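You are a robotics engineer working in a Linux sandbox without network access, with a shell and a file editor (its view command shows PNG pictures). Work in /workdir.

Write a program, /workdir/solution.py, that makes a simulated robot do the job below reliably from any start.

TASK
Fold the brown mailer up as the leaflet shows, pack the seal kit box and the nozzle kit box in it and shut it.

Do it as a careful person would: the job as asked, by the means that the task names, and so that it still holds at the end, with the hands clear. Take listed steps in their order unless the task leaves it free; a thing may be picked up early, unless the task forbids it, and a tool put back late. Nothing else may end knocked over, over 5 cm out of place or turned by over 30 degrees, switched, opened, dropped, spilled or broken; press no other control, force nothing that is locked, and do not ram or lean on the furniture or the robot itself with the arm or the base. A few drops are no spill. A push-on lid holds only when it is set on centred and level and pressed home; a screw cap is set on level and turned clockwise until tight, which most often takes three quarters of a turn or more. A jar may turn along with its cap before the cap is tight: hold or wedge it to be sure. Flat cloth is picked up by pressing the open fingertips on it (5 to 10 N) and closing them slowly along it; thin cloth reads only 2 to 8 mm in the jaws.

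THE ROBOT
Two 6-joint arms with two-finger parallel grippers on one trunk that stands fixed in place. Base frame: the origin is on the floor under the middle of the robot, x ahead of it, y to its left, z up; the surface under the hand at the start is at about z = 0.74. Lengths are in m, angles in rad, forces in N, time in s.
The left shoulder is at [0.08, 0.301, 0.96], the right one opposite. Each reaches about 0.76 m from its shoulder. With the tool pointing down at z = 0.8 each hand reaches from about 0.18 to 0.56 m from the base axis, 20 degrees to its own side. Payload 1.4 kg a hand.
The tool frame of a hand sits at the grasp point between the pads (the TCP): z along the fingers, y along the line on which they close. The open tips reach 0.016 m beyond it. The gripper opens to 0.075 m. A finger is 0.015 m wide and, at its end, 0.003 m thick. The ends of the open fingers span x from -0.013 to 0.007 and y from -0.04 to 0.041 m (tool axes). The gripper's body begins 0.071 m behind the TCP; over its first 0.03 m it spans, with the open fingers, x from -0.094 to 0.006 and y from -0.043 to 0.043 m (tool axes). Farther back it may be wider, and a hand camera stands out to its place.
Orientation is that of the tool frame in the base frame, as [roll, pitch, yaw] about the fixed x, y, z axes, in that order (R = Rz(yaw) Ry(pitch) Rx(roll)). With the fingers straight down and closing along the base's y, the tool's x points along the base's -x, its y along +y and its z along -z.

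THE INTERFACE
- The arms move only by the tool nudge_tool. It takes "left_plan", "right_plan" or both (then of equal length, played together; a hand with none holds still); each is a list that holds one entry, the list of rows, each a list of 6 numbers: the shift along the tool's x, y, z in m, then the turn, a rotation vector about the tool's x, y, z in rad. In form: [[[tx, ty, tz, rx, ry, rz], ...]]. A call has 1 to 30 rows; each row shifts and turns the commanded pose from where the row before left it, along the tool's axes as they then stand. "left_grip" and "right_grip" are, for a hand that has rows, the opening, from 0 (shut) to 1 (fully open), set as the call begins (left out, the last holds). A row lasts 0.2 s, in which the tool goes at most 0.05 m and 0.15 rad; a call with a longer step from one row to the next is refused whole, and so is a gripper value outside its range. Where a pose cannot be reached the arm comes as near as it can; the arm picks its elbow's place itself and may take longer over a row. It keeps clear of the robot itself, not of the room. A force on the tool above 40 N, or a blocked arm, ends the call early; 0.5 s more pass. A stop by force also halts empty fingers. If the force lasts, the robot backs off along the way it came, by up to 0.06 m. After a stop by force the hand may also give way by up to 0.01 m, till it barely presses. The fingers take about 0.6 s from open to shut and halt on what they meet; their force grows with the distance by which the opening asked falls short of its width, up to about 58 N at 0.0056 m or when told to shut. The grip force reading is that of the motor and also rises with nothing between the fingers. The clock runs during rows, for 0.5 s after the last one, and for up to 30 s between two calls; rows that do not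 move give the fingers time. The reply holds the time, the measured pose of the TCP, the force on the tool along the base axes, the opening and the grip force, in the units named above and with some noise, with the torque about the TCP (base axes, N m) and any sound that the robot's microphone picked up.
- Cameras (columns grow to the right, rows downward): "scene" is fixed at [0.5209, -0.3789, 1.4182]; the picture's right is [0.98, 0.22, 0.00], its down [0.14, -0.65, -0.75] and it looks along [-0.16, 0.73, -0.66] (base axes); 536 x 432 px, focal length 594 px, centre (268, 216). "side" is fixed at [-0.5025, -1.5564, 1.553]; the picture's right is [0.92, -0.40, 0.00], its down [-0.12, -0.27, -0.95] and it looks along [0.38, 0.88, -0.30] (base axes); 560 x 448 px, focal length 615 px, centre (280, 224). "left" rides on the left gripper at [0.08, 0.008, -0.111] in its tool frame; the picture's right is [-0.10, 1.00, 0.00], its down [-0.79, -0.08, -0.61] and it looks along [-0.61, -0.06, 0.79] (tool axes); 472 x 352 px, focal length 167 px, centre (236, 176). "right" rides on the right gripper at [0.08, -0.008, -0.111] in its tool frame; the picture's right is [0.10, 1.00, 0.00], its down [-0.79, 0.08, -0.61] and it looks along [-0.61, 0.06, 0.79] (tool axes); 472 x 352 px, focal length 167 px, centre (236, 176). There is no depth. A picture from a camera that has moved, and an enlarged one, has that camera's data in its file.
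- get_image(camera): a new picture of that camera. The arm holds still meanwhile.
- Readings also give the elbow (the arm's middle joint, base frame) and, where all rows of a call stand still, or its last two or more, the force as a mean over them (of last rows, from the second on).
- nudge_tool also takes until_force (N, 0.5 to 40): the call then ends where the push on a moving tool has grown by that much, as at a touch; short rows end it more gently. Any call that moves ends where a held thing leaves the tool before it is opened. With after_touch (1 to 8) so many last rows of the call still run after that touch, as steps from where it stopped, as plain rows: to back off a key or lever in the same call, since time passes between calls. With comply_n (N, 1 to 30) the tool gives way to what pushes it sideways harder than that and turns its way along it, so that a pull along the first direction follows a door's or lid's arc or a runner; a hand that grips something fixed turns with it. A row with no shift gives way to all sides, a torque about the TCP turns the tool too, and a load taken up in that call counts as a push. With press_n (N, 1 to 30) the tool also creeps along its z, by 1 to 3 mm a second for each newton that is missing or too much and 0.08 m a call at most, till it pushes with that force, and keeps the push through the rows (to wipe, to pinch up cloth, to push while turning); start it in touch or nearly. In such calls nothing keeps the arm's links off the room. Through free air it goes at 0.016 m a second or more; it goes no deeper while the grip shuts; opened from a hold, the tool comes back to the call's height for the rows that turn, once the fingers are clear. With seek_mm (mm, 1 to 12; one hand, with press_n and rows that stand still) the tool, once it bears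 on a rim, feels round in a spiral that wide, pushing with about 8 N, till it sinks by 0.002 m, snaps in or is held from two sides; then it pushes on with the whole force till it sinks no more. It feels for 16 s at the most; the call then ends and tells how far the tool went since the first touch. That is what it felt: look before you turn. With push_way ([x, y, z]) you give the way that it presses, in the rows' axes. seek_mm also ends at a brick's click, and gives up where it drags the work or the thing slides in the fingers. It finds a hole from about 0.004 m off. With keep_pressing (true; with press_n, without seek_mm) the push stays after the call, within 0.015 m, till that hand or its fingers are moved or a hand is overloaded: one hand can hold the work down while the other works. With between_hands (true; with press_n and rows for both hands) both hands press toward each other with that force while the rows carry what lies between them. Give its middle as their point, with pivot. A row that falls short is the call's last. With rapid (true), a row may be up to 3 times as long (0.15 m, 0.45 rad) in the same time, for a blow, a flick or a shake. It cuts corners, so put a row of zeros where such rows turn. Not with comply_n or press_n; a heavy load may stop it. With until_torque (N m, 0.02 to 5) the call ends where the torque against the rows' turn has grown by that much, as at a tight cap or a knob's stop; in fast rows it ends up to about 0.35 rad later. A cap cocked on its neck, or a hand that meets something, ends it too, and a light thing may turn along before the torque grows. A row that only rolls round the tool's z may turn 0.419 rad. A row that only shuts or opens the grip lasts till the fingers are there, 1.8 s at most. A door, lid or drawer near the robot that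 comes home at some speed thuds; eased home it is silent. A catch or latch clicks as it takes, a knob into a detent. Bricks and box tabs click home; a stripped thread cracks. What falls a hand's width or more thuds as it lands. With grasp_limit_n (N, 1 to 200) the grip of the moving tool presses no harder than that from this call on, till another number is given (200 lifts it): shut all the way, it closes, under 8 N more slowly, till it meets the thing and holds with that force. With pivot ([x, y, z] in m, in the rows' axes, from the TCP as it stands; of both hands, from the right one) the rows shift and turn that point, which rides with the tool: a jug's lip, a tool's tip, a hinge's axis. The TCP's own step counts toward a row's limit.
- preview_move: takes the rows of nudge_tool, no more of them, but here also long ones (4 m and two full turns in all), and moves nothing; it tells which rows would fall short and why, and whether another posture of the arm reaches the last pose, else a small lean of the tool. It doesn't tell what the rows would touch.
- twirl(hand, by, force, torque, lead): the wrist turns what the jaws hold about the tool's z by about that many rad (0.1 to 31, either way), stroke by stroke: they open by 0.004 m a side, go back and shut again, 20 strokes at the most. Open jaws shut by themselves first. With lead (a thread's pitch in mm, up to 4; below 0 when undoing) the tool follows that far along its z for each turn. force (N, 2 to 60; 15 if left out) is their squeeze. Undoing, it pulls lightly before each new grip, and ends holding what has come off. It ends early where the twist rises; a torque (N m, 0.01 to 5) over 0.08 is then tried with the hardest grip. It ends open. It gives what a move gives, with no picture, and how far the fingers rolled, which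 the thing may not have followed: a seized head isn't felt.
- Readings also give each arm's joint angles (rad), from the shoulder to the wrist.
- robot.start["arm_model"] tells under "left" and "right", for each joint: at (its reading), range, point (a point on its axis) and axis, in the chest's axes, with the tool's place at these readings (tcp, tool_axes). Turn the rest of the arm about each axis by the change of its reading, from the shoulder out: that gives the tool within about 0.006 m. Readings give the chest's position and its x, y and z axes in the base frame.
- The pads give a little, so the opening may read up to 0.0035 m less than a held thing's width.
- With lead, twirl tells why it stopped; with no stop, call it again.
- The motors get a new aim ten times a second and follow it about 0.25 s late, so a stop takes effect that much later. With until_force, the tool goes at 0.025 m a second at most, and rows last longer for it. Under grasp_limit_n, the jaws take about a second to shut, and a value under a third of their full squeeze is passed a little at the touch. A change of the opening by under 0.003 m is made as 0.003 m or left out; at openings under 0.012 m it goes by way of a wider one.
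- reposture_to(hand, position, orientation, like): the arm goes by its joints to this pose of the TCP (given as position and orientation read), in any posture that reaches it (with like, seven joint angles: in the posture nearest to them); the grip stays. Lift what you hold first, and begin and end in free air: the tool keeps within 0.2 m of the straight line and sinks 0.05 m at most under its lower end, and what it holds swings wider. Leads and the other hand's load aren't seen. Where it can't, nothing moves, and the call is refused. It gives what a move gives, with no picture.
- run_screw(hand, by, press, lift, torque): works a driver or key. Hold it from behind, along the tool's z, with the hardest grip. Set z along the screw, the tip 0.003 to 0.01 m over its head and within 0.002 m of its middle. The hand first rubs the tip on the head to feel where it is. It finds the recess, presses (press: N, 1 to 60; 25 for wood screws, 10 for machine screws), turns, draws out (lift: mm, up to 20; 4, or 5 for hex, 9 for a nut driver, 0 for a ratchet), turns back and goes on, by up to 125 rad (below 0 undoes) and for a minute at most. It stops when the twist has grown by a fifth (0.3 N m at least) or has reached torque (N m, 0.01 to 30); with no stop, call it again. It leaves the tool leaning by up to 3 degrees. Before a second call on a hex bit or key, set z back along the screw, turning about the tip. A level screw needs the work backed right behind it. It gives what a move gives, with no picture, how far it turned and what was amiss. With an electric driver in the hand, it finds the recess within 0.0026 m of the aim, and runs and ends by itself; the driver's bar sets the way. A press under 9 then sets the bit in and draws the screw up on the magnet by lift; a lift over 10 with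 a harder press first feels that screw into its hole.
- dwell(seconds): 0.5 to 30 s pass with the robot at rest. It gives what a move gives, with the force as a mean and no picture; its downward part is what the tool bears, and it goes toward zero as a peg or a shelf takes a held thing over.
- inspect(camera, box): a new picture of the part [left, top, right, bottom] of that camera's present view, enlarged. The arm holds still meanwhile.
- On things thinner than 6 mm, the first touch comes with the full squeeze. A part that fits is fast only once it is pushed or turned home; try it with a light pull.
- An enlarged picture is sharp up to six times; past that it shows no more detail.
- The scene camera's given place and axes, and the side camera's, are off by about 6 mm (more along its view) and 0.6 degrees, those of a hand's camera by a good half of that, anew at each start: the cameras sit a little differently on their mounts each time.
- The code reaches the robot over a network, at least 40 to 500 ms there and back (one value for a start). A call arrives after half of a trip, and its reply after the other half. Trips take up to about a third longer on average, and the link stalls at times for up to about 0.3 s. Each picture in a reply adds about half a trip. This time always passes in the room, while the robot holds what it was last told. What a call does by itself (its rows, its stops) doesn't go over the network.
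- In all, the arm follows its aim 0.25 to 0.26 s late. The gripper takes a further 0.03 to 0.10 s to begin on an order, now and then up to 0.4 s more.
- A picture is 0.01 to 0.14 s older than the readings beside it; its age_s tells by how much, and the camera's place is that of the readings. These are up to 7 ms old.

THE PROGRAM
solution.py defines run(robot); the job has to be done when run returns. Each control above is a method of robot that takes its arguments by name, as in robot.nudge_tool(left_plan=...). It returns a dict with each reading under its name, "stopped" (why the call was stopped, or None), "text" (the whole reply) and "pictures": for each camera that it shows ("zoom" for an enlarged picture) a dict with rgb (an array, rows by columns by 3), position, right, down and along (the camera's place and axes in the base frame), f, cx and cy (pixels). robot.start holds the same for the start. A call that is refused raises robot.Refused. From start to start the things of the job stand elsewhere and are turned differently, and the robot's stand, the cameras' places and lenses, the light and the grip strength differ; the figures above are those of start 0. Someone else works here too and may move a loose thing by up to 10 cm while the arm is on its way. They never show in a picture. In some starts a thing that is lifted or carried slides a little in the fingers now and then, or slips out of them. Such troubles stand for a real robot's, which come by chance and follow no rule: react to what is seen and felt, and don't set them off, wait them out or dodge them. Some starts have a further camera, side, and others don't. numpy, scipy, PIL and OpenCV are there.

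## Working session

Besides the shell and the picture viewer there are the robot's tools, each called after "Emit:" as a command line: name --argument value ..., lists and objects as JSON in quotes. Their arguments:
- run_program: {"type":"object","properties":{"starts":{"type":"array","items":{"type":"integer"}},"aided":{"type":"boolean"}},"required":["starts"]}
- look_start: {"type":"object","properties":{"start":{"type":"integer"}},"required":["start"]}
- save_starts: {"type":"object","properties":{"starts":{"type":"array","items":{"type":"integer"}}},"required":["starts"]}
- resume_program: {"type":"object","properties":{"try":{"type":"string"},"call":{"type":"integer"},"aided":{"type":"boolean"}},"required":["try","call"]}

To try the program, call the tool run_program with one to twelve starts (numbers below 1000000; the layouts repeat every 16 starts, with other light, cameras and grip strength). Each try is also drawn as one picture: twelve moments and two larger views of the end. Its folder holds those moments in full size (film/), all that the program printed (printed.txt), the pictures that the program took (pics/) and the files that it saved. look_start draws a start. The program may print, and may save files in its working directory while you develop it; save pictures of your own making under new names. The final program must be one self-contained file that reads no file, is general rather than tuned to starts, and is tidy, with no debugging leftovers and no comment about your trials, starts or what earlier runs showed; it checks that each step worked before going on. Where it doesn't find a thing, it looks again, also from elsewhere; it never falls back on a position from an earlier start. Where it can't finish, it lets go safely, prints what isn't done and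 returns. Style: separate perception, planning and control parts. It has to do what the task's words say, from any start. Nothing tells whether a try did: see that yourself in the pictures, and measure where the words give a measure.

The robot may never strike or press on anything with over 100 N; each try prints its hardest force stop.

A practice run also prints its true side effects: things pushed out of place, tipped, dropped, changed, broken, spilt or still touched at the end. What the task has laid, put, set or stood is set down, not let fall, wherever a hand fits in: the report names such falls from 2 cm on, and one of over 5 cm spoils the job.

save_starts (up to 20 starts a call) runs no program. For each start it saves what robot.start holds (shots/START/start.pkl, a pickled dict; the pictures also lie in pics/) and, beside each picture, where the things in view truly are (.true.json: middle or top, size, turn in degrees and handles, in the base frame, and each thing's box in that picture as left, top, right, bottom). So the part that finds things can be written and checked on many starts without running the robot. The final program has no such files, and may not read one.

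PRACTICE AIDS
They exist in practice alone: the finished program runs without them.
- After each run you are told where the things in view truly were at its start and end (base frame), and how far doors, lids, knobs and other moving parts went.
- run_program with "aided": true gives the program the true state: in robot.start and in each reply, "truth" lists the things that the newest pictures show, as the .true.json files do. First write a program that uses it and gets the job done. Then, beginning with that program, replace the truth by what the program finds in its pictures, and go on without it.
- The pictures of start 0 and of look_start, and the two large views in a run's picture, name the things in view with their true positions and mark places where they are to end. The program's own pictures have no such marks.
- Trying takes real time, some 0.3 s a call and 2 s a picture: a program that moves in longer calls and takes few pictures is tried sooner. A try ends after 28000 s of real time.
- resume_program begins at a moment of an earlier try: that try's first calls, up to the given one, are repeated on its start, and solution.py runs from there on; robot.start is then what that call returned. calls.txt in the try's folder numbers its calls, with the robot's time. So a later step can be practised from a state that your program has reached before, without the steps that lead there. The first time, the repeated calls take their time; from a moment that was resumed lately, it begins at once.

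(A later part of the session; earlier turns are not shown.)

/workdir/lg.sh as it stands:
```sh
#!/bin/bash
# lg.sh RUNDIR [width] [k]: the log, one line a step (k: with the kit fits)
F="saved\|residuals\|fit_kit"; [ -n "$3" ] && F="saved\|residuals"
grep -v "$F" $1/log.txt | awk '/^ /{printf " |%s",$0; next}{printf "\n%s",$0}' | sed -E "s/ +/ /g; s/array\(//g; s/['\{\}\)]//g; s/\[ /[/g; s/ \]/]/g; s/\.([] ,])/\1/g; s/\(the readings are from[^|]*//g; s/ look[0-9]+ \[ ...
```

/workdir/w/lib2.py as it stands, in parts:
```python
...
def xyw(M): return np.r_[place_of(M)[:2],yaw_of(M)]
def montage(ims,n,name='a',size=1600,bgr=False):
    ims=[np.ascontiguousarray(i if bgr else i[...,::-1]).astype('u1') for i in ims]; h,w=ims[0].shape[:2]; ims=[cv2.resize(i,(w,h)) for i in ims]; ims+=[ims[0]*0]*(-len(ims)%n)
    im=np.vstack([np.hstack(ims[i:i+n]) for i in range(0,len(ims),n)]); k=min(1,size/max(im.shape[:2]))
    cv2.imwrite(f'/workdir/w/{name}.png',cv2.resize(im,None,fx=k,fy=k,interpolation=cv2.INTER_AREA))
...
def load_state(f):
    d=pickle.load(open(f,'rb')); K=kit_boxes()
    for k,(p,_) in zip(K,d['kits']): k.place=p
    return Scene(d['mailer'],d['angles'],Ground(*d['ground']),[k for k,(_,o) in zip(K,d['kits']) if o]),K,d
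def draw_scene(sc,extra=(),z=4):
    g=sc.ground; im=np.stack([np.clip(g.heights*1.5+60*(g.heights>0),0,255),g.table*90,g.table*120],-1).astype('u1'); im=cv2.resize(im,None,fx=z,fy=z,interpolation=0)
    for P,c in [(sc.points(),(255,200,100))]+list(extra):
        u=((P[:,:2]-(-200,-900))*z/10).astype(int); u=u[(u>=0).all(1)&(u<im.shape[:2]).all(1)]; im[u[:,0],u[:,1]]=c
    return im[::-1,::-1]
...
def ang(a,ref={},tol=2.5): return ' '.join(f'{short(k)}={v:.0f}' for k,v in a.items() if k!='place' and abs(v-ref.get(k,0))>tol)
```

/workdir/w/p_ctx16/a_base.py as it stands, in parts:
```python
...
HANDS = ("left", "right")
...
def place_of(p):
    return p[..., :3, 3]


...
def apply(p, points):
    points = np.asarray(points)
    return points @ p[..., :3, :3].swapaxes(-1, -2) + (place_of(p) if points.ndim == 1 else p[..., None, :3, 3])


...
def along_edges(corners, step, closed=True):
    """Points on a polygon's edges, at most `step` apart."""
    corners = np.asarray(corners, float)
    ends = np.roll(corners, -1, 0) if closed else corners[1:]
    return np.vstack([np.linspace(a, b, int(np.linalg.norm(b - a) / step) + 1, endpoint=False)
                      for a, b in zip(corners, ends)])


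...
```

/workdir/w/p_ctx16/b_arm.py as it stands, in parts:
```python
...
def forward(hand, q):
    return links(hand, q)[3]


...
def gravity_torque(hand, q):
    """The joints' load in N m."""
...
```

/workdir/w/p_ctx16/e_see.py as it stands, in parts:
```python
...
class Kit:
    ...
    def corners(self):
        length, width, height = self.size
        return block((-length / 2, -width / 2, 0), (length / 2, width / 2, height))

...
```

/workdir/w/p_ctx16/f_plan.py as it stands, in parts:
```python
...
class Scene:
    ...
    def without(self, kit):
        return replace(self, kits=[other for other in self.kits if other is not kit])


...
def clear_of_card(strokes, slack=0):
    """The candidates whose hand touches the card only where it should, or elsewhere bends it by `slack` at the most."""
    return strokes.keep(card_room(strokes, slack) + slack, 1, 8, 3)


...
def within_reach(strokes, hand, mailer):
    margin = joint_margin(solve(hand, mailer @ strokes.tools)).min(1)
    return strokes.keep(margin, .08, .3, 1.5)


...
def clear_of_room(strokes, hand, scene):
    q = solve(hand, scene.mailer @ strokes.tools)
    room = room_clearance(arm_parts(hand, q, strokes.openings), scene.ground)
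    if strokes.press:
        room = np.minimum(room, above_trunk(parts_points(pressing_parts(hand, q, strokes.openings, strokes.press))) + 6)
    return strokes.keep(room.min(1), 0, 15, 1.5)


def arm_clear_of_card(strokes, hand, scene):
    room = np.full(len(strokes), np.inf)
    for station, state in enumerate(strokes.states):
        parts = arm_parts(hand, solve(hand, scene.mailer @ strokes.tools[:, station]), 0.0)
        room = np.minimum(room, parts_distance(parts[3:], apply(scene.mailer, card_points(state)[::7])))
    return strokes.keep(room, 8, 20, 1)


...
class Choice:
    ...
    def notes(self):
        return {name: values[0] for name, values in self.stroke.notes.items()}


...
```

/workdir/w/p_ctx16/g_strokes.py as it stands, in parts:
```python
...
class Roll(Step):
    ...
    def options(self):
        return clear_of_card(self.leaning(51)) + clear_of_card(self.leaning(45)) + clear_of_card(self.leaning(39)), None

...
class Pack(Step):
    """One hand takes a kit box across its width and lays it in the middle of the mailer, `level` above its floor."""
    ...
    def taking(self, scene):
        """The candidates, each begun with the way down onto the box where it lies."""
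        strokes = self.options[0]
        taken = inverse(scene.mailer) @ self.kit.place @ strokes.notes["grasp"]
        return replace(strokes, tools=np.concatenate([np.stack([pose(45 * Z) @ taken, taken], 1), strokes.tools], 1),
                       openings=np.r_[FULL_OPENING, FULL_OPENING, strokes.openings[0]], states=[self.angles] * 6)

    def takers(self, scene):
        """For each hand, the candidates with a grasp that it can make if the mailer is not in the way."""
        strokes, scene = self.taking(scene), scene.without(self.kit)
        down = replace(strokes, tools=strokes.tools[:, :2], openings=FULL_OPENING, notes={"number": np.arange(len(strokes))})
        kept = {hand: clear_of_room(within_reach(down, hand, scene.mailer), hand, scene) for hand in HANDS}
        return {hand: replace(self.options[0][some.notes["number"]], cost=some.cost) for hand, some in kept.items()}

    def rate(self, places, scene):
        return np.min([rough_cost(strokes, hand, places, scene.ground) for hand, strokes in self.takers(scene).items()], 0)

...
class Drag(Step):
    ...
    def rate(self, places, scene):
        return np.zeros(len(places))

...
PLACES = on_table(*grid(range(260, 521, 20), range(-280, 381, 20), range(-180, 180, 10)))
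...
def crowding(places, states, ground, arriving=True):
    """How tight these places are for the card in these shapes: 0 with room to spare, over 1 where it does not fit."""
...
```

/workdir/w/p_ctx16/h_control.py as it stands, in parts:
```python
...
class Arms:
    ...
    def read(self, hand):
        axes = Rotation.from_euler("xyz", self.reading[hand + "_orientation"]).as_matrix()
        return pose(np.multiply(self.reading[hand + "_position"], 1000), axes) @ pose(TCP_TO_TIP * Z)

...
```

Emit:
run_program --starts '[63,51,61,49]'

```text
start 63: the program ran to its end; ended at 135 s after 68 calls; force stops 0; side effects: none; picture: runs/088_start63/film.png
truly, at the start (base frame, m): brown mailer middle [0.471, -0.102, 0.741], turned -106.0 degrees; seal kit box middle [0.745, 0.119, 0.75], turned 130.0 degrees; brown mailer inside top [0.475, -0.103, 0.743], turned -106.0 degrees; nozzle kit box middle [0.462, -0.394, 0.75], turned 1.0 degrees; port cap middle [0.159, -0.438, 0.751], turned -135.0 degrees; port cap middle [0.203, -0.394, 0.751], turned -135.0 degrees; port cap middle [0.115, -0.482, 0.751], turned -135.0 degrees; inlet valve middle [0.288, -0.405, 0.753], turned -135.0 degrees; inlet valve middle [0.33, -0.448, 0.753], turned -110.0 degrees; port cap middle [0.247, -0.35, 0.751], turned -135.0 degrees; inlet valve middle [0.373, -0.49, 0.753], turned -85.0 degrees; port cap middle [0.071, -0.525, 0.751], turned -135.0 degrees; outlet valve middle [0.083, -0.61, 0.753], turned -135.0 degrees; outlet valve middle [0.125, -0.653, 0.753], turned -110.0 degrees; outlet valve middle [0.168, -0.695, 0.753], turned -85.0 degrees; leaflet middle [0.446, -0.698, 0.873], turned -135.0 degrees
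truly, at the end (base frame, m): brown mailer middle [0.471, -0.102, 0.741], turned -106.0 degrees; seal kit box middle [0.745, 0.119, 0.75], turned 130.0 degrees; brown mailer inside top [0.475, -0.103, 0.743], turned -106.0 degrees; nozzle kit box middle [0.462, -0.394, 0.75], turned 1.0 degrees; inlet valve middle [0.373, -0.49, 0.753], turned -85.0 degrees; inlet valve middle [0.33, -0.448, 0.753], turned -110.0 degrees; inlet valve middle [0.288, -0.405, 0.753], turned -135.0 degrees; brown mailer right inner wall middle [0.42, -0.284, 0.741], turned to -0.0 degrees (shut 90.0, open 0.0); brown mailer right wall top middle [0.429, -0.251, 0.741], turned to -0.0 degrees (shut 90.0, open 0.0); port cap middle [0.247, -0.35, 0.751], turned -135.0 degrees; leaflet middle [0.446, -0.698, 0.873], turned -135.0 degrees; brown mailer right outer wall middle [0.439, -0.218, 0.741], turned to -0.0 degrees (shut 90.0, open 0.0); brown mailer right back ear middle [0.521, -0.228, 0.741], turned to 0.0 degrees (shut 90.0, open 0.0); brown mailer left inner wall middle [0.523, 0.079, 0.741], turned to -0.0 degrees (shut 90.0, open 0.0); brown mailer right lid wing middle [0.602, -0.243, 0.741], turned to 0.0 degrees (shut 90.0, open 0.0); brown mailer right front ear middle [0.364, -0.184, 0.741], turned to -0.0 degrees (shut 90.0, open 0.0)
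truly, parts that move: brown mailer right inner wall turns from 90 (shut) to 0 (open) degrees: -0 at the start, -0 to -0 on the way, -0 at the end; brown mailer right wall top turns from 90 (shut) to 0 (open) degrees: -0 at the start, -0 to -0 on the way, -0 at the end; brown mailer right outer wall turns from 90 (shut) to 0 (open) degrees: -0 at the start, -0 to -0 on the way, -0 at the end; brown mailer right back ear turns from 90 (shut) to 0 (open) degrees: 0 at the start, 0 to 0 on the way, 0 at the end; brown mailer right front ear turns from 90 (shut) to 0 (open) degrees: -0 at the start, -0 to -0 on the way, -0 at the end; brown mailer left outer wall turns from 90 (shut) to 0 (open) degrees: -0 at the start, -0 to -0 on the way, -0 at the end; brown mailer left wall top turns from 90 (shut) to 0 (open) degrees: -0 at the start, -0 to -0 on the way, -0 at the end; brown mailer left back ear turns from 90 (shut) to 0 (open) degrees: 0 at the start, 0 to 0 on the way, 0 at the end

start 51: the program ran to its end; ended at 158 s after 70 calls; force stops 0; side effects: none; picture: runs/088_start51/film.png
truly, at the start (base frame, m): brown mailer middle [0.388, -0.091, 0.741], turned -163.0 degrees; seal kit box middle [0.685, 0.045, 0.75], turned 174.0 degrees; brown mailer inside top [0.389, -0.095, 0.743], turned -163.0 degrees; nozzle kit box middle [0.235, -0.327, 0.75], turned 177.0 degrees; brown mailer right lid wing middle [0.342, -0.277, 0.741], turned to 0.0 degrees (shut 90.0, open 0.0); brown mailer right back ear middle [0.31, -0.201, 0.741], turned to 0.0 degrees (shut 90.0, open 0.0); brown mailer right outer wall middle [0.274, -0.126, 0.741], turned to -0.0 degrees (shut 90.0, open 0.0); brown mailer lid middle [0.437, -0.248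, 0.741], turned to -0.0 degrees (shut 90.0, open 0.0); brown mailer back wall middle [0.413, -0.17, 0.741], turned to -0.0 degrees (shut 90.0, open 0.0); brown mailer right wall top middle [0.24, -0.137, 0.741], turned to -0.0 degrees (shut 90.0, open 0.0); brown mailer right inner wall middle [0.208, -0.147, 0.741], turned to -0.0 degrees (shut 90.0, open 0.0); brown mailer tuck flap middle [0.46, -0.322, 0.741], turned to -0.0 degrees (shut 90.0, open 0.0); brown mailer right front ear middle [0.261, -0.045, 0.741], turned to -0.0 degrees (shut 90.0, open 0.0); brown mailer left lid wing middle [0.533, -0.218, 0.741], turned to 0.0 degrees (shut 90.0, open 0.0); inlet valve middle [0.189, -0.448, 0.753], turned -110.0 degrees; brown mailer left back ear middle [0.515, -0.137, 0.741], turned to 0.0 degrees (shut 90.0, open 0.0)
truly, at the end (base frame, m): brown mailer middle [0.388, -0.091, 0.741], turned -163.0 degrees; seal kit box middle [0.685, 0.045, 0.75], turned 174.0 degrees; brown mailer inside top [0.389, -0.095, 0.743], turned -163.0 degrees; nozzle kit box middle [0.235, -0.327, 0.75], turned 177.0 degrees; inlet valve middle [0.231, -0.49, 0.753], turned -85.0 degrees; inlet valve middle [0.189, -0.448, 0.753], turned -110.0 degrees; leaflet middle [0.305, -0.698, 0.873], turned -135.0 degrees; brown mailer right lid wing middle [0.342, -0.277, 0.741], turned to 0.0 degrees (shut 90.0, open 0.0); brown mailer tuck flap middle [0.46, -0.322, 0.741], turned to -0.0 degrees (shut 90.0, open 0.0); brown mailer left front ear middle [0.467, 0.019, 0.741], turned to -0.0 degrees (shut 90.0, open 0.0); brown mailer front wall middle [0.364, -0.012, 0.741], turned to 0.0 degrees (shut 90.0, open 0.0); brown mailer right back ear middle [0.31, -0.201, 0.741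], turned to 0.0 degrees (shut 90.0, open 0.0); brown mailer lid middle [0.437, -0.248, 0.741], turned to -0.0 degrees (shut 90.0, open 0.0); brown mailer right front ear middle [0.261, -0.045, 0.741], turned to -0.0 degrees (shut 90.0, open 0.0); port cap middle [-0.07, -0.525, 0.751], turned -135.0 degrees; outlet valve middle [-0.059, -0.61, 0.753], turned -135.0 degrees
truly, parts that move: brown mailer right lid wing turns from 90 (shut) to 0 (open) degrees: 0 at the start, 0 to 0 on the way, 0 at the end; brown mailer right back ear turns from 90 (shut) to 0 (open) degrees: 0 at the start, 0 to 0 on the way, 0 at the end; brown mailer right outer wall turns from 90 (shut) to 0 (open) degrees: -0 at the start, -0 to -0 on the way, -0 at the end; brown mailer lid turns from 90 (shut) to 0 (open) degrees: -0 at the start, -0 to -0 on the way, -0 at the end; brown mailer back wall turns from 90 (shut) to 0 (open) degrees: -0 at the start, -0 to -0 on the way, -0 at the end; brown mailer right wall top turns from 90 (shut) to 0 (open) degrees: -0 at the start, -0 to -0 on the way, -0 at the end; brown mailer right inner wall turns from 90 (shut) to 0 (open) degrees: -0 at the start, -0 to -0 on the way, -0 at the end; brown mailer tuck flap turns from 90 (shut) to 0 (open) degrees: -0 at the start, -0 to -0 on the way, -0 at the end

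start 61: the program ran to its end; ended at 145 s after 71 calls; force stops 0; side effects: none; picture: runs/088_start61/film.png
truly, at the start (base frame, m): brown mailer middle [0.456, -0.078, 0.741], turned -127.0 degrees; seal kit box middle [0.73, -0.025, 0.75], turned -105.0 degrees; brown mailer inside top [0.459, -0.08, 0.743], turned -127.0 degrees; nozzle kit box middle [0.389, -0.31, 0.75], turned 76.0 degrees; brown mailer front wall middle [0.39, -0.028, 0.741], turned to 0.0 degrees (shut 90.0, open 0.0); brown mailer left front ear middle [0.455, 0.057, 0.741], turned to -0.0 degrees (shut 90.0, open 0.0); brown mailer right inner wall middle [0.343, -0.229, 0.741], turned to -0.0 degrees (shut 90.0, open 0.0); brown mailer right wall top middle [0.364, -0.202, 0.741], turned to -0.0 degrees (shut 90.0, open 0.0); brown mailer right outer wall middle [0.384, -0.174, 0.741], turned to -0.0 degrees (shut 90.0, open 0.0); inlet valve middle [0.252, -0.37, 0.753], turned -135.0 degrees; port cap middle [0.211, -0.315, 0.751], turned -135.0 degrees; brown mailer right back ear middle [0.457, -0.213, 0.741], turned to 0.0 degrees (shut 90.0, open 0.0); inlet valve middle [0.295, -0.412, 0.753], turned -110.0 degrees; brown mailer right front ear middle [0.327, -0.115, 0.741], turned to -0.0 degrees (shut 90.0, open 0.0); inlet valve middle [0.337, -0.455, 0.753], turned -85.0 degrees; brown mailer left outer wall middle [0.528, 0.018, 0.741], turned to -0.0 degrees (shut 90.0, open 0.0)
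truly, at the end (base frame, m): brown mailer middle [0.456, -0.078, 0.741], turned -127.0 degrees; seal kit box middle [0.73, -0.025, 0.75], turned -105.0 degrees; brown mailer inside top [0.459, -0.08, 0.743], turned -127.0 degrees; nozzle kit box middle [0.389, -0.31, 0.75], turned 76.0 degrees; inlet valve middle [0.337, -0.455, 0.753], turned -85.0 degrees; inlet valve middle [0.295, -0.412, 0.753], turned -110.0 degrees; inlet valve middle [0.252, -0.37, 0.753], turned -135.0 degrees; leaflet middle [0.411, -0.662, 0.873], turned -135.0 degrees; brown mailer left front ear middle [0.455, 0.057, 0.741], turned to -0.0 degrees (shut 90.0, open 0.0); port cap middle [0.211, -0.315, 0.751], turned -135.0 degrees; brown mailer left inner wall middle [0.569, 0.073, 0.741], turned to -0.0 degrees (shut 90.0, open 0.0); port cap middle [0.168, -0.359, 0.751], turned -135.0 degrees; brown mailer left wall top middle [0.549, 0.046, 0.741], turned to -0.0 degrees (shut 90.0, open 0.0); brown mailer right inner wall middle [0.343, -0.229, 0.741], turned to -0.0 degrees (shut 90.0, open 0.0); brown mailer left outer wall middle [0.528, 0.018, 0.741], turned to -0.0 degrees (shut 90.0, open 0.0); port cap middle [0.124, -0.402, 0.751], turned -135.0 degrees
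truly, parts that move: brown mailer front wall turns from 90 (shut) to 0 (open) degrees: 0 at the start, 0 to 0 on the way, 0 at the end; brown mailer left front ear turns from 90 (shut) to 0 (open) degrees: -0 at the start, -0 to -0 on the way, -0 at the end; brown mailer right inner wall turns from 90 (shut) to 0 (open) degrees: -0 at the start, -0 to -0 on the way, -0 at the end; brown mailer right wall top turns from 90 (shut) to 0 (open) degrees: -0 at the start, -0 to -0 on the way, -0 at the end; brown mailer right outer wall turns from 90 (shut) to 0 (open) degrees: -0 at the start, -0 to -0 on the way, -0 at the end; brown mailer right back ear turns from 90 (shut) to 0 (open) degrees: 0 at the start, 0 to 0 on the way, 0 at the end; brown mailer right front ear turns from 90 (shut) to 0 (open) degrees: -0 at the start, -0 to -0 on the way, -0 at the end; brown mailer left outer wall turns from 90 (shut) to 0 (open) degrees: -0 at the start, -0 to -0 on the way, -0 at the end

start 49: the program ran to its end; ended at 156 s after 72 calls; force stops 0; side effects: none; picture: runs/088_start49/film.png
truly, at the start (base frame, m): brown mailer middle [0.417, -0.062, 0.741], turned -164.0 degrees; seal kit box middle [0.714, 0.062, 0.75], turned -158.0 degrees; brown mailer inside top [0.419, -0.066, 0.743], turned -164.0 degrees; nozzle kit box middle [0.309, -0.303, 0.75], turned -53.0 degrees; brown mailer right lid wing middle [0.367, -0.248, 0.741], turned to 0.0 degrees (shut 90.0, open 0.0); brown mailer lid middle [0.463, -0.22, 0.741], turned to -0.0 degrees (shut 90.0, open 0.0); brown mailer tuck flap middle [0.485, -0.295, 0.741], turned to -0.0 degrees (shut 90.0, open 0.0); brown mailer right back ear middle [0.337, -0.171, 0.741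], turned to 0.0 degrees (shut 90.0, open 0.0); inlet valve middle [0.26, -0.377, 0.753], turned -110.0 degrees; inlet valve middle [0.302, -0.419, 0.753], turned -85.0 degrees; brown mailer back wall middle [0.441, -0.142, 0.741], turned to -0.0 degrees (shut 90.0, open 0.0); inlet valve middle [0.217, -0.334, 0.753], turned -135.0 degrees; port cap middle [0.176, -0.279, 0.751], turned -135.0 degrees; brown mailer right outer wall middle [0.302, -0.096, 0.741], turned to -0.0 degrees (shut 90.0, open 0.0); brown mailer left lid wing middle [0.559, -0.192, 0.741], turned to 0.0 degrees (shut 90.0, open 0.0); brown mailer right wall top middle [0.269, -0.106, 0.741], turned to -0.0 degrees (shut 90.0, open 0.0)
truly, at the end (base frame, m): brown mailer middle [0.417, -0.062, 0.741], turned -164.0 degrees; seal kit box middle [0.714, 0.062, 0.75], turned -158.0 degrees; brown mailer inside top [0.419, -0.066, 0.743], turned -164.0 degrees; nozzle kit box middle [0.309, -0.303, 0.75], turned -53.0 degrees; inlet valve middle [0.302, -0.419, 0.753], turned -85.0 degrees; inlet valve middle [0.26, -0.377, 0.753], turned -110.0 degrees; leaflet middle [0.375, -0.627, 0.873], turned -135.0 degrees; inlet valve middle [0.217, -0.334, 0.753], turned -135.0 degrees; outlet valve middle [0.097, -0.624, 0.753], turned -85.0 degrees; outlet valve middle [0.054, -0.582, 0.753], turned -110.0 degrees; port cap middle [0.176, -0.279, 0.751], turned -135.0 degrees; brown mailer front wall middle [0.394, 0.017, 0.741], turned to 0.0 degrees (shut 90.0, open 0.0); outlet valve middle [0.012, -0.54, 0.753], turned -135.0 degrees; brown mailer right front ear middle [0.291, -0.014, 0.741], turned to -0.0 degrees (shut 90.0, open 0.0); brown mailer left front ear middle [0.498, 0.046,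 0.741], turned to -0.0 degrees (shut 90.0, open 0.0); brown mailer right lid wing middle [0.367, -0.248, 0.741], turned to 0.0 degrees (shut 90.0, open 0.0)
truly, parts that move: brown mailer right lid wing turns from 90 (shut) to 0 (open) degrees: 0 at the start, 0 to 0 on the way, 0 at the end; brown mailer lid turns from 90 (shut) to 0 (open) degrees: -0 at the start, -0 to -0 on the way, -0 at the end; brown mailer tuck flap turns from 90 (shut) to 0 (open) degrees: -0 at the start, -0 to -0 on the way, -0 at the end; brown mailer right back ear turns from 90 (shut) to 0 (open) degrees: 0 at the start, 0 to 0 on the way, 0 at the end; brown mailer back wall turns from 90 (shut) to 0 (open) degrees: -0 at the start, -0 to -0 on the way, -0 at the end; brown mailer right outer wall turns from 90 (shut) to 0 (open) degrees: -0 at the start, -0 to -0 on the way, -0 at the end; brown mailer left lid wing turns from 90 (shut) to 0 (open) degrees: 0 at the start, 0 to 0 on the way, 0 at the end; brown mailer right wall top turns from 90 (shut) to 0 (open) degrees: -0 at the start, -0 to -0 on the way, -0 at the end
```

```bash
cd /workdir; cat > w/fr.py <<'EOF'
exec(open('/workdir/w/lib2.py').read())
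import matplotlib; matplotlib.use('Agg')
EOF
python3 -c "import matplotlib" 2>&1; cat > w/fr.py <<'EOF'
exec(open('/workdir/w/lib2.py').read())
import sys
np.set_printoptions(precision=1,suppress=True,linewidth=200)
for k in sys.argv[1:]:
  R=pickle.load(open(f'runs/088_start{k}/rec.pkl','rb'))
  for h in HANDS:
    E=[];D=[];G=[];prev=None;C=[]
    for hand,name,rows,qc,q,raw,F,M in R:
        if hand!=h: continue
        if prev is not None and name=='nudge_tool':
            P=np.vstack([prev[0],rows]); d=P[-1]-P[max(len(P)-4,0)] if np.abs(P[-1]-P[-2]).max()>1e-6 else P[-1]-P[max(len(P)-5,0)]
            E.append(qc-q); D.append(d); G.append(gravity_torque(h,q)); C.append(np.linalg.norm(place_of(forward(h,qc)-forward(h,q))))
        elif name=='dwell' and prev is not None and np.abs(q-prev[1]).max()>5e-4: pass#print('  creep',(q-prev[1])*1e3)
        prev=(qc,q)
    E,D,G=map(np.array,(E,D,G))
    print(k,h,len(E),'cart err med/max',np.median(C).round(1),np.max(C).round(1))
    for j in range(6):
        big=np.abs(D[:,j])>.02
        A=np.c_[np.sign(D[big,j]),np.ones(big.sum()),G[big,j]-G[:,j].mean()] if j in(1,2,3,4) else np.c_[np.sign(D[big,j]),np.ones(big.sum())]
        x=np.linalg.lstsq(A,E[big,j],rcond=None)[0]; print('   j',j,big.sum(),'fric,bias,grav mrad',x*1e3,'res',np.std(E[big,j]-A@x).round(4)*1e3,'all std',np.std(E[:,j]).round(4)*1e3,'G',G[:,j].mean().round(2))
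EOF
python3 w/fr.py 63 51 61 49
```

```text
Traceback (most recent call last):
  File "<string>", line 1, in <module>
    import matplotlib
ModuleNotFoundError: No module named 'matplotlib'
63 left 12 cart err med/max 1.8 5.7
   j 0 11 fric,bias,grav mrad [ 2.5 -0.5] res 3.1 all std 3.8 G 0.0
   j 1 12 fric,bias,grav mrad [ 3.8 10.9  2.3] res 16.8 all std 20.1 G 7.93
   j 2 9 fric,bias,grav mrad [ 6.3 -8.2 -5.5] res 3.4 all std 43.5 G 4.93
   j 3 11 fric,bias,grav mrad [3.  5.7 0.4] res 3.0 all std 23.2 G 0.27
   j 4 12 fric,bias,grav mrad [ 6.2 -2.   5.4] res 2.6 all std 5.8 G -0.03
   j 5 11 fric,bias,grav mrad [ 2.7 -1. ] res 3.1 all std 3.9 G -0.0
63 right 15 cart err med/max 2.0 3.9
   j 0 15 fric,bias,grav mrad [1.9 0.7] res 3.0 all std 3.6 G 0.0
   j 1 14 fric,bias,grav mrad [1.  5.7 1.2] res 5.0 all std 6.6 G 7.98
   j 2 14 fric,bias,grav mrad [ 5.5 -6.6 -1.4] res 8.8 all std 10.1 G 4.85
   j 3 12 fric,bias,grav mrad [6.7 2.9 3.7] res 4.8 all std 8.5 G 0.2
   j 4 12 fric,bias,grav mrad [ 5.2  1.  -0.4] res 3.1 all std 5.8 G 0.03
   j 5 12 fric,bias,grav mrad [2.9 0.7] res 2.4 all std 3.6 G -0.0
51 left 13 cart err med/max 1.6 4.0
   j 0 13 fric,bias,grav mrad [3.1 0.2] res 1.9 all std 3.5 G 0.0
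   j 1 12 fric,bias,grav mrad [6.  2.4 0. ] res 4.1000000000000005 all std 7.2 G 7.37
   j 2 12 fric,bias,grav mrad [ 6.6 -1.1 -0.8] res 3.3 all std 7.1000000000000005 G 5.06
   j 3 11 fric,bias,grav mrad [ 2.7 -1.2 -4.7] res 2.4 all std 5.2 G 0.32
   j 4 12 fric,bias,grav mrad [ 4.8 -0.6 -0.9] res 2.0 all std 5.1000000000000005 G -0.0
   j 5 11 fric,bias,grav mrad [3.6 1.8] res 2.9 all std 4.3 G -0.0
51 right 16 cart err med/max 1.6 3.9
   j 0 14 fric,bias,grav mrad [2.9 1.9] res 2.7 all std 4.5 G 0.0
   j 1 11 fric,bias,grav mrad [ 6.5 -0.9 -0.1] res 2.3 all std 6.2 G 6.96
   j 2 15 fric,bias,grav mrad [ 2.9  3.6 -0.6] res 3.6 all std 4.6 G 4.71
   j 3 11 fric,bias,grav mrad [ 2.7 -3.3 -3.4] res 5.1000000000000005 all std 5.7 G 0.04
   j 4 12 fric,bias,grav mrad [6.3 0.6 4.4] res 1.4 all std 5.1000000000000005 G -0.0
   j 5 16 fric,bias,grav mrad [ 5.6 -0.8] res 4.5 all std 6.8999999999999995 G -0.0
61 left 14 cart err med/max 1.8 5.9
   j 0 12 fric,bias,grav mrad [2.1 0.1] res 1.1 all std 2.5 G 0.0
   j 1 11 fric,bias,grav mrad [ 9.   0.3 -0.5] res 2.8 all std 7.8 G 8.29
   j 2 13 fric,bias,grav mrad [ 5.4 -1.3  0.6] res 3.0 all std 6.0 G 4.63
   j 3 10 fric,bias,grav mrad [ 6.5  1.3 -1.7] res 1.9 all std 6.3 G 0.05
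   j 4 10 fric,bias,grav mrad [ 3.6  1.4 -0.5] res 1.9 all std 3.9 G 0.11
   j 5 12 fric,bias,grav mrad [ 1.3 -0.4] res 2.6 all std 2.7 G -0.0
61 right 16 cart err med/max 1.4 2.8
   j 0 16 fric,bias,grav mrad [2.2 0.2] res 1.5 all std 2.5 G 0.0
   j 1 13 fric,bias,grav mrad [ 9.   0.3 -0.6] res 3.2 all std 7.5 G 7.09
   j 2 15 fric,bias,grav mrad [ 6.4 -1.1  1.5] res 3.5 all std 6.8 G 4.65
   j 3 14 fric,bias,grav mrad [4.7 1.1 0.4] res 4.3 all std 5.8999999999999995 G 0.06
   j 4 15 fric,bias,grav mrad [5.2 1.6 6.6] res 2.7 all std 4.3 G 0.05
   j 5 14 fric,bias,grav mrad [5.4 2.9] res 3.7 all std 6.0 G -0.0
49 left 15 cart err med/max 1.7 4.1
   j 0 12 fric,bias,grav mrad [1.9 1. ] res 3.1 all std 3.8 G 0.0
   j 1 13 fric,bias,grav mrad [ 2.8 -1.3  0.2] res 5.3 all std 6.3 G 6.3
   j 2 12 fric,bias,grav mrad [2.5 0.9 4.5] res 4.6 all std 5.4 G 5.06
   j 3 13 fric,bias,grav mrad [3.4 1.3 0.9] res 4.4 all std 5.1000000000000005 G 0.26
   j 4 13 fric,bias,grav mrad [ 3.6 -1.1  1. ] res 0.9 all std 4.2 G 0.07
   j 5 12 fric,bias,grav mrad [3.1 1. ] res 3.9 all std 5.1000000000000005 G -0.0
49 right 15 cart err med/max 1.6 3.8
   j 0 15 fric,bias,grav mrad [0.3 0.3] res 2.7 all std 2.7 G 0.0
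   j 1 12 fric,bias,grav mrad [5.1 3.5 0.2] res 5.5 all std 7.2 G 6.56
   j 2 12 fric,bias,grav mrad [5.3 0.3 0.8] res 4.4 all std 6.5 G 4.54
   j 3 12 fric,bias,grav mrad [ 5.3 -0.5 -1.7] res 5.8999999999999995 all std 7.4 G -0.05
   j 4 14 fric,bias,grav mrad [ 3.5  0.9 -3.2] res 2.3 all std 4.6 G 0.03
   j 5 11 fric,bias,grav mrad [3.5 2.8] res 5.0 all std 5.5 G -0.01
```

```bash
cd /workdir; for k in 49 51 54 61 63 52; do echo "== $k"; grep -n "^   ! " runs/087_start$k/log.txt | grep -v "heard" | cut -c1-130 | head -12; done; sed -n 290,420p p/e_see.py
```

```text
== 49
174:   ! 579 stopped in row 5 (left hand): the force on the tool passed its limit at 40 N (the readings are from after the stop); 
== 51
142:   ! 492 stopped in row 2 (left hand): the held thing left the tool; the commanded pose is now the measured one
143:   ! 495 stopped in row 2 (left hand): the held thing left the tool; the commanded pose is now the measured one
144:   ! 496 stopped in row 2 (left hand): the held thing left the tool; the commanded pose is now the measured one
169:   ! 575 stopped in row 2 (right hand): the held thing left the tool; the commanded pose is now the measured one
170:   ! 577 stopped in row 2 (right hand): the held thing left the tool; the commanded pose is now the measured one
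214:   ! 650 stopped in row 10 (right hand): the arm was blocked (hand on something outside); the commanded pose is now the measur
== 54
26:   ! 105 stopped in row 5 (right hand): the force on the tool passed its limit at 40 N (the readings are from after the stop); 
132:   ! 459 stopped in row 2 (left hand): the held thing left the tool; the commanded pose is now the measured one
133:   ! 462 stopped in row 2 (left hand): the held thing left the tool; the commanded pose is now the measured one
134:   ! 463 stopped in row 1 (left hand): the held thing left the tool; the commanded pose is now the measured one
159:   ! 542 stopped in row 2 (right hand): the held thing left the tool; the commanded pose is now the measured one
160:   ! 545 stopped in row 2 (right hand): the held thing left the tool; the commanded pose is now the measured one
161:   ! 546 stopped in row 1 (right hand): the held thing left the tool; the commanded pose is now the measured one
162:   ! 547 stopped in row 2 (right hand): the held thing left the tool; the commanded pose is now the measured one
== 61
122:   ! 442 stopped in row 2 (left hand): the held thing left the tool; the commanded pose is now the measured one
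149:   ! 523 stopped in row 2 (right hand): the held thing left the tool; the commanded pose is now the measured one
150:   ! 525 stopped in row 2 (right hand): the held thing left the tool; the commanded pose is now the measured one
151:   ! 527 stopped in row 2 (right hand): the held thing left the tool; the commanded pose is now the measured one
152:   ! 528 stopped in row 1 (right hand): the held thing left the tool; the commanded pose is now the measured one
425:   ! 981 left hand out of reach, approached as far as the arm can: row 1 (row 1: the arm can't take that pose from this postur
551:   ! 1232 stopped in row 3 (left hand): the arm was blocked (hand on something outside); the commanded pose is now the measure
== 63
78:   ! 275 stopped in row 4 (right hand): the force on the tool passed its limit at 40 N (the readings are from after the stop); 
165:   ! 567 stopped in row 3 (right hand): the force on the tool passed its limit at 40 N (the readings are from after the stop);
== 52
162:   ! 589 stopped in row 2 (left hand): the held thing left the tool; the commanded pose is now the measured one
163:   ! 591 stopped in row 2 (left hand): the held thing left the tool; the commanded pose is now the measured one
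def search_mailer(views, angles, near):
    """Places at which the mailer in this shape best covers the card's colour in the pictures."""
    x, y, yaw = grid(range(-150, 151, 12), range(-150, 151, 12), range(-60, 61, 8))
    places, points = near @ pose(np.c_[x, y, 0 * x], turn(Z, yaw)), card_points(angles)
    points = points[np.unique(np.floor(points / 30), axis=0, return_index=True)[1]]
    scores = sum(view.sample(cv2.GaussianBlur(view.evidence, (0, 0), view.f / 150), view.pixels(apply(places, points)), 0).sum(1) for view in views)
    for _ in range(3):
        yield places[scores.argmax()]
        scores[carry_length(places[scores.argmax()], places) < 50] = -np.inf


def locate_camera(view, blank):
    """Corrects the pose of a view's camera by the flat blank. Tells whether the picture allowed that."""
    fit = CardFit([view], blank, {})
    for span in (2, .6):
        for index in range(fit.SHAPE + 3, fit.SHAPE + 6):
            fit.scan(index, fit.values[index] + fit.spreads[index] * np.linspace(-span, span, 13), fit.overlap)
    fit.refine((16, 12, 8, 6, 4, 3, 3))
    locate_camera.fit = fit  #D
    if fit.count < 90 or fit.agreement < .75:
        return False
    view.camera = fit.cameras(fit.values)[0]
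    return True


# ======================================================================================
# Perception: the kit boxes and whatever else is on the table
# ======================================================================================

@dataclass(eq=False)
class Kit:
    """A box to be packed. Its frame lies in the middle of its bottom, x along its length."""
    name: str
    size: tuple
    colour: callable        # tells which pixels of a view have the box's colour
    place: np.ndarray = None

    @property
    def corners(self):
        length, width, height = self.size
        return block((-length / 2, -width / 2, 0), (length / 2, width / 2, height))

    @property
    def outline(self):
        return apply(self.place, self.corners)

    def lies_in(self, mailer):
        return bool((np.abs(apply(inverse(mailer), self.outline)[:, :2]) < (OUTER_X, HALF_DEPTH + 5)).all())

    def evidence(self, view):
        own = self.colour(view)
        label = view.white & (cv2.dilate(own.astype(np.uint8), np.ones((3, 3)), iterations=1 + int(view.f / 40)) > 0)
        solid = ndimage.binary_fill_holes(cv2.morphologyEx((own | label).astype(np.uint8), cv2.MORPH_CLOSE, np.ones((3, 3))))
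        return np.where(solid, 1, -np.abs(view.evidence) - .1).astype(np.float32)


def kit_boxes():
    return [Kit("seal kit box", (85, 48, 20), lambda view: (view.warmth < -.5) & (view.light > 3)),
            Kit("nozzle kit box", (95, 42, 20), lambda view: view.tint < -.14)]


def kit_candidates(kit, views, count=5):
    """Poses at which a kit box may lie flat on the table, the likeliest first."""
    cells, outline = map_cells(2.5), cv2.convexHull(kit.corners[:, :2].astype(np.float32))[:, 0]
    evidence = np.array([view.from_above(kit.evidence(view), cells, kit.size[2]) * view.steepness(cells) for view in views])
    evidence = evidence.sum(0) / np.maximum(np.abs(evidence).sum(0), 1)
    for _ in range(count):
        place, score = match_outline(evidence, cells, partial(draw_map, [outline], 2.5, reach=70), range(0, 180, 15))
        if score > .1:
            yield place
        evidence[np.linalg.norm(cells - place_of(place)[:2], axis=-1) < 50] = 0


def fit_kit(kit, views, place):
    """The pose nearby at which the box's outline best covers its colours, or None if no picture bears it out."""
    def overlap(place, shown):
        return sum(view.covered(image, apply(place, kit.corners)[None], view.camera) for view, image in shown)

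    def share(view, image):
        inside, around = (view.covered(np.maximum(image, 0), apply(place, kit.corners * scale)[None], view.camera) for scale in (1, (1.5, 1.9, 1)))
        return (2 * inside - around) / max(view.covered(np.ones_like(image), apply(place, kit.corners)[None], view.camera), 3000)

    shown = [(view, kit.evidence(view)) for view in views]
    for steps in ((8, 4), (2, 1, .5)):
        for step in steps:
            moves = [np.eye(4)] + [move for k in (-2, -1, 1, 2) for move in (pose(k * step * X), pose(k * step * Y), turn(Z, k * step))]
            for _ in range(4):
                place = max((place @ move for move in moves), key=lambda place: overlap(place, shown))
        log('    fit_kit', kit.name, xyw(place), np.array([100 * share(*pair) for pair in shown]))  #D
        shown = [pair for pair in shown if share(*pair) > .6]
    return place if shown else None


def kit_gone(kit, views):
    """Whether a picture shows the bare table where the box should be."""
    solids = apply(kit.place, kit.corners * .8)[None]
    return any(view.covered(view.table.astype(np.float32), solids, view.camera) > 500 for view in views)


def mailer_gone(mailer, angles, views):
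    """Whether a picture shows the bare table where the card should be."""
    poses = panel_poses(angles)
    solids = [apply(mailer @ poses[name], np.c_[panel.outline, np.full(len(panel.outline), BOARD / 2)]) for name, panel in PANELS.items()]
    return any(view.covered(view.table.astype(np.float32), solids, view.camera) > 1800 for view in views)


def bare_table(views, blank, kits, cell):
    """Maps of where the pictures show the bare table, of that with the blank and the boxes, and of how high things may be."""
    cells, boxes = map_cells(cell / 4), np.reshape([apply(kit.place, kit.corners * (1.1, 1.2, 1.1)) for kit in kits], (-1, 8, 3))
    votes = sum(view.from_above(np.maximum(view.table, .5 * view.silhouette(boxes)), cells) for view in views)
    on_blank = (cells - place_of(blank)[:2]) @ blank[:2, :2] + len(BLANK) // 2
    covered = View.sample(cv2.dilate(BLANK, np.ones((13, 13))), on_blank[..., ::-1], 0) > 0
    for kit in kits:
        covered |= (np.abs((cells - place_of(kit.place)[:2]) @ kit.place[:2, :2]) < np.divide(kit.size[:2], 2) + 12).all(-1)
    seen = votes > (.8 if len(views) < 5 else 1.8)
    seen, bare = (cv2.resize(mask.astype(np.float32), None, fx=.25, fy=.25, interpolation=cv2.INTER_AREA) > .75 for mask in (seen, seen | covered))
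    return seen, bare, ceilings(views, seen, cell)


def ceilings(views, seen, cell):
    """For each cell, the lowest height at which a line of sight passes over it and ends on the bare table."""
    cells, heights = map_cells(cell), np.full(seen.shape, 290.0)
    for view in views:
        eye, table = place_of(view.camera) - TABLE_Z * Z, cv2.erode(view.table.astype(np.uint8), np.ones((3, 3)))
        for height in np.arange(25, min(eye[2] - 20, 250), 15):
            ends = eye[:2] + (cells - eye[:2]) * eye[2] / (eye[2] - height)
            free = (View.sample(seen, (ends - cells[0, 0])[..., ::-1] / cell, 0) > .9) & (view.from_above(table, cells, height) > .9)
            heights[free] = np.minimum(heights[free], height + 10)
    return heights
```

```bash
cd /workdir; cat w/lib2.py | head -60; for k in 52 54; do echo "=== $k"; ./lg.sh runs/087_start$k 240 | grep -n "drawing\|packing\|MOVE" | tail -n 16 | head -9; done
```

```text
import glob,pickle,sys,json,time
exec(compile(''.join(open(f).read() for f in sorted(glob.glob('/workdir/p/[a-z]_*.py'))),'p_all','exec'))
sys.path.insert(0,'/workdir/w'); import truth
np.set_printoptions(precision=2,suppress=True,linewidth=200,legacy='1.25')
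def log(*a): print(*a)
def start(k): return pickle.load(open(f'/workdir/shots/{k}/start.pkl','rb'))
def true_pose(k,n='brown mailer'):
    t=truth.things(k%16).get(n) or truth.things(k%16+16)[n]; return on_table(t['centre'][0]*1000,t['centre'][1]*1000,t['yaw'])
def xyw(M): return np.r_[place_of(M)[:2],yaw_of(M)]
def montage(ims,n,name='a',size=1600,bgr=False):
    ims=[np.ascontiguousarray(i if bgr else i[...,::-1]).astype('u1') for i in ims]; h,w=ims[0].shape[:2]; ims=[cv2.resize(i,(w,h)) for i in ims]; ims+=[ims[0]*0]*(-len(ims)%n)
    im=np.vstack([np.hstack(ims[i:i+n]) for i in range(0,len(ims),n)]); k=min(1,size/max(im.shape[:2]))
    cv2.imwrite(f'/workdir/w/{name}.png',cv2.resize(im,None,fx=k,fy=k,interpolation=cv2.INTER_AREA))
def short(n): return ''.join(w[0] for w in n.split()) if ' ' in n else n
def detail(st,which):
    for k in which:
        out=[]
        for n,state in enumerate(st.states):
            T=st.tools[k,n]; parts=finger_parts(T,st.openings[k,n])+[(PALM,T)]
            d=min((float(sol.distance(pl,card_points(state,[p]))),p,'fFP'[i]) for p in PANELS for i,(sol,pl) in enumerate(parts) if i==2 or p not in st.held+st.touched)
            out.append(f'{d[0]:.0f}{d[2]}:{short(d[1])}')
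        print({n:np.round(v[k],1).tolist() for n,v in st.notes.items() if v.ndim<3},' | '.join(out))
def all_steps(K): return [Roll('front',63.1,(-60,-40,40,60),52),Roll('tuck',57,(-35,0,35),50),Hoist(),Crease('front'),Crease('back')]+[Ear(n+' ear') for n in('left back','right back','right front','left front')]+[Rock('left'),Rock('right'),Stand(),Wrap('left'),Seat('left'),Wrap('right'),Seat('right'),Pack(K[0],0),Pack(K[1],20),Wing('left wing'),Wing('right wing'),Tuck()]
def load_state(f):
    d=pickle.load(open(f,'rb')); K=kit_boxes()
    for k,(p,_) in zip(K,d['kits']): k.place=p
    return Scene(d['mailer'],d['angles'],Ground(*d['ground']),[k for k,(_,o) in zip(K,d['kits']) if o]),K,d
def draw_scene(sc,extra=(),z=4):
    g=sc.ground; im=np.stack([np.clip(g.heights*1.5+60*(g.heights>0),0,255),g.table*90,g.table*120],-1).astype('u1'); im=cv2.resize(im,None,fx=z,fy=z,interpolation=0)
    for P,c in [(sc.points(),(255,200,100))]+list(extra):
        u=((P[:,:2]-(-200,-900))*z/10).astype(int); u=u[(u>=0).all(1)&(u<im.shape[:2]).all(1)]; im[u[:,0],u[:,1]]=c
    return im[::-1,::-1]
def load_pic(f):
    p=json.load(open(f[:-3]+'json')); p['rgb']=cv2.imread(f)[...,::-1]; v=View(p,picture_pose(p)); v.rgb=p['rgb']; return v
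def load_look(f):
    d=pickle.load(open(f,'rb')); V=[]
    for p,cam,spread,name in d['views']:
        p={**p,'rgb':cv2.imdecode(p['rgb'],1)}; v=View(p,cam,spread[::3]); v.rgb,v.name=p['rgb'],name; V.append(v)
    return V,d
def overlay(fit):
    ims=[]; k=0
    for v,e in zip(fit.views,fit.all_edges):
        im=v.rgb.copy(); met=fit.met[k:k+len(e.which)]; k+=len(e.which)
        px=v.pixels(RIMS.placed(fit.poses(fit.values),e.which,e.lift),fit.cameras(fit.values)[len(ims)])
        for u,m,oc,s in zip(px,met,e.on_card,e.shown):
            if np.abs(u).max()<2000: cv2.circle(im,tuple(np.rint(u*8).astype(int)),8,((0,255,255) if oc else (0,255,0)) if m else ((255,0,255) if oc else (255,0,0)) if s else (90,90,90),-1,shift=3)
        ims.append(im)
    return ims
def ang(a,ref={},tol=2.5): return ' '.join(f'{short(k)}={v:.0f}' for k,v in a.items() if k!='place' and abs(v-ref.get(k,0))>tol)
=== 52
12:MOVE [352.9 317.3 -123.8] [352.9 317.3 -123.8]
17:MOVE [350.5 318.8 -123.9] [340 340 -120]
22:MOVE [330.6 342.2 -119.7] [380 300 -110]
27:MOVE [381.6 299.6 -109] [360 220 -100]
44:STEP locking the right side wall left 0.2 at=[5.1 -2.3 0] | [731] pressed L err[-0.5 -6.9 -5.7] w0.0 | @739 ag=0.95/684 dM=[0.1 -0.1 0.1] rfe=90 | places 5737 5737 tried 1 rough 0.0 best 0.74 drawing the seal kit box nearer
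45:MOVE [411.4 178.7 -94.5] [411.4 178.7 -94.5]
46:STEP drawing the seal kit box nearer left 0.7 at=[6 2.3 0] | [748] pressed L err[2.5 -3 -2.5] w0.0 dM=[0.4 -0.4 -0.1] | [750] dragged L err[3.3 -2.7 -3.2] w0.0 dM=[0 -0.4 -0.1] | @755 ag=0.95/687 dM=[0 -0.1 0] | places 5701 5674 tried 59 ro
47:TROUBLE there is no room for it | @764 ag=0.95/689 dM=[0 -0 -0] | places 5701 5673 tried 59 rough 2.97 best inf packing the seal kit box
48:TROUBLE there is no room for it | @767 ag=0.95/683 dM=[0 0 -0] | places 5701 5673 tried 59 rough 2.97 best inf packing the seal kit box
=== 54
13:MOVE [469.8 -203.2 -109.1] [469.8 -203.2 -109.1]
15:MOVE [469.1 -203.6 -109.1] [360 -160 -130]
21:MOVE [361.4 -160.5 -136.2] [460 -180 -90]
33:STEP locking the right side wall right 0.2 at=[5.1 2.3 0] | [588] pressed R err[1.6 -8 -5.7] w0.0 | @595 ag=0.94/705 dM=[0.3 0 0] | places 3300 3300 tried 21 rough 0.0 best 4.77 drawing the seal kit box nearer
34:MOVE [443.4 -176.4 -94.1] [380 -160 -120]
36:STEP drawing the seal kit box nearer right 2.9 at=[6 2.3 0]
38:STEP drawing the seal kit box nearer right 5.8 at=[6 -2.3 0] | [640] pressed R err[3.4 -1.1 -5.3] w0.0 dM=[-0.9 -0.7 -0.4] lt=93 li=86 | [643] dragged R err[7.7 -9.4 -23.1] w0.0 dM=[-0.5 -6.9 -3.7] rt=86 ri=93 | @649 ag=0.92/800 dM=[0.1 -5.
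39:TROUBLE there is no room for it | @660 ag=0.93/806 dM=[0.1 -0 0] | places 2742 2716 tried 59 rough 4.07 best inf packing the seal kit box
40:TROUBLE there is no room for it | @663 ag=0.93/802 dM=[-0 -0 -0] | places 2742 2716 tried 59 rough 4.07 best inf packing the seal kit box
```

```bash
cd /workdir; cat > w/pk.py <<'EOF'
exec(open('/workdir/w/lib2.py').read())
ims=[]
for k in (48,52,54):
    sc,K,d=load_state(f'runs/087_start{k}/17.st'); print(k,xyw(sc.mailer),[xyw(x.place) for x in K],ang(sc.angles))
    st=Pack(K[0],0,angles=sc.angles); o=st.options[0]; print(' options',len(o),sorted(set(np.round(np.degrees(np.arcsin(o.notes['grasp'][:,0,2]))))))
    for h,t in st.takers(sc).items(): print(' takers',h,len(t),np.round(np.degrees(np.arcsin(t.notes['grasp'][:,0,2]))),t.cost)
    r=st.rate(PLACES,sc); tight=crowding(PLACES,[sc.angles],sc.ground); r[tight>1]=np.inf
    for n in np.argsort(r)[:400:100]:
        there=replace(sc,mailer=PLACES[n]); a=st.taking(there); b=clear_of_card(a); print('  ',xyw(PLACES[n]),r[n].round(2),len(a),len(b),end=' ')
        for h in HANDS:
            c=within_reach(b,h,there.mailer); e=clear_of_room(c,h,there.without(K[0])); f=arm_clear_of_card(e,h,there); print(h,len(c),len(e),len(f),end=' ')
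        print()
    ims.append(draw_scene(sc,[(apply(x.place,along_edges(x.corners[[0,2,6,4]],2)),(0,255,0)) for x in K]))
montage(ims,2,size=1300)
EOF
python3 w/pk.py
```

```text
48 [390.85 231.99 -80.78] [array([262.6 , 575.41,  83.  ]), array([236.65,  29.04,  36.  ])] front=90 back=90 lid=5 lfe=90 lbe=90 lo=90 lt=90 li=90 rfe=90 rbe=90 ro=90 rt=90 ri=90
 options 42 [-45.0, -40.0, -35.0, -30.0, -25.0, -20.0, -15.0, -10.0, -5.0, 0.0, 5.0, 10.0, 15.0, 20.0, 25.0, 30.0, 35.0, 40.0, 45.0]
 takers left 21 [45. 45. 40. 35. 35. 30. 30. 25. 25. 20. 20. 15. 15. 10. 10.  5.  5.  0.  0. -5. -5.] [3.94 3.63 3.38 2.98 3.29 2.42 2.62 2.49 2.49 2.31 2.21 1.61 1.61 1.5  1.34 1.08 1.08 0.95 0.95 0.97 0.76]
 takers right 0 [] []
   [400. 300. 150.] 0.76 42 2 left 1 1 1 right 0 0 0 
   [400. 360. -70.] 0.76 42 2 left 1 1 0 right 0 0 0 
   [ 460.   80. -130.] 0.76 42 2 left 1 1 0 right 0 0 0 
   [320. 320.  90.] 0.76 42 2 left 1 1 1 right 0 0 0 
52 [411.32 178.7  -94.46] [array([479.22, 526.65,  -2.  ]), array([483.21,  47.8 , 129.5 ])] front=90 back=90 lid=8 lfe=90 lbe=90 lo=90 lt=90 li=90 rfe=90 rbe=90 ro=90 rt=90 ri=90
 options 22 [-20.0, -15.0, -10.0, -5.0, 0.0, 5.0, 10.0, 15.0, 20.0]
 takers left 9 [20. 15. 15. 10. 10.  5.  5.  0.  0.] [2.31 2.34 2.23 1.75 1.75 1.25 1.25 1.36 1.36]
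 takers right 0 [] []
   [380. 320. -50.] 1.25 22 0 left 0 0 0 right 0 0 0 
   [ 380.  280. -170.] 1.25 22 0 left 0 0 0 right 0 0 0 
   [400. 180. 110.] 1.25 22 0 left 0 0 0 right 0 0 0 
   [ 380.  360. -120.] 1.25 22 0 left 0 0 0 right 0 0 0 
54 [ 380.21 -159.35 -123.31] [array([ 620.64, -257.37,   -8.  ]), array([ 365.11, -465.53,   63.  ])] front=90 back=90 lid=5 lfe=90 lbe=90 lo=90 lt=90 li=90 rfe=90 rbe=90 ro=90 rt=90 ri=90
 options 38 [-45.0, -40.0, -30.0, -25.0, -20.0, -15.0, -10.0, -5.0, 0.0, 5.0, 10.0, 15.0, 20.0, 25.0, 30.0, 40.0, 45.0]
 takers left 0 [] []
 takers right 9 [45. 45. 40. 30. 30. 25. 25. 20. 20.] [3.94 3.94 3.38 2.42 3.02 2.52 2.52 2.93 2.93]
   [ 420. -280.  -20.] 2.42 38 0 left 0 0 0 right 0 0 0 
   [ 420. -220.  -30.] 2.42 38 0 left 0 0 0 right 0 0 0 
   [ 480. -220.   70.] 2.42 38 0 left 0 0 0 right 0 0 0 
   [ 400. -200.  -60.] 2.42 38 0 left 0 0 0 right 0 0 0 
```

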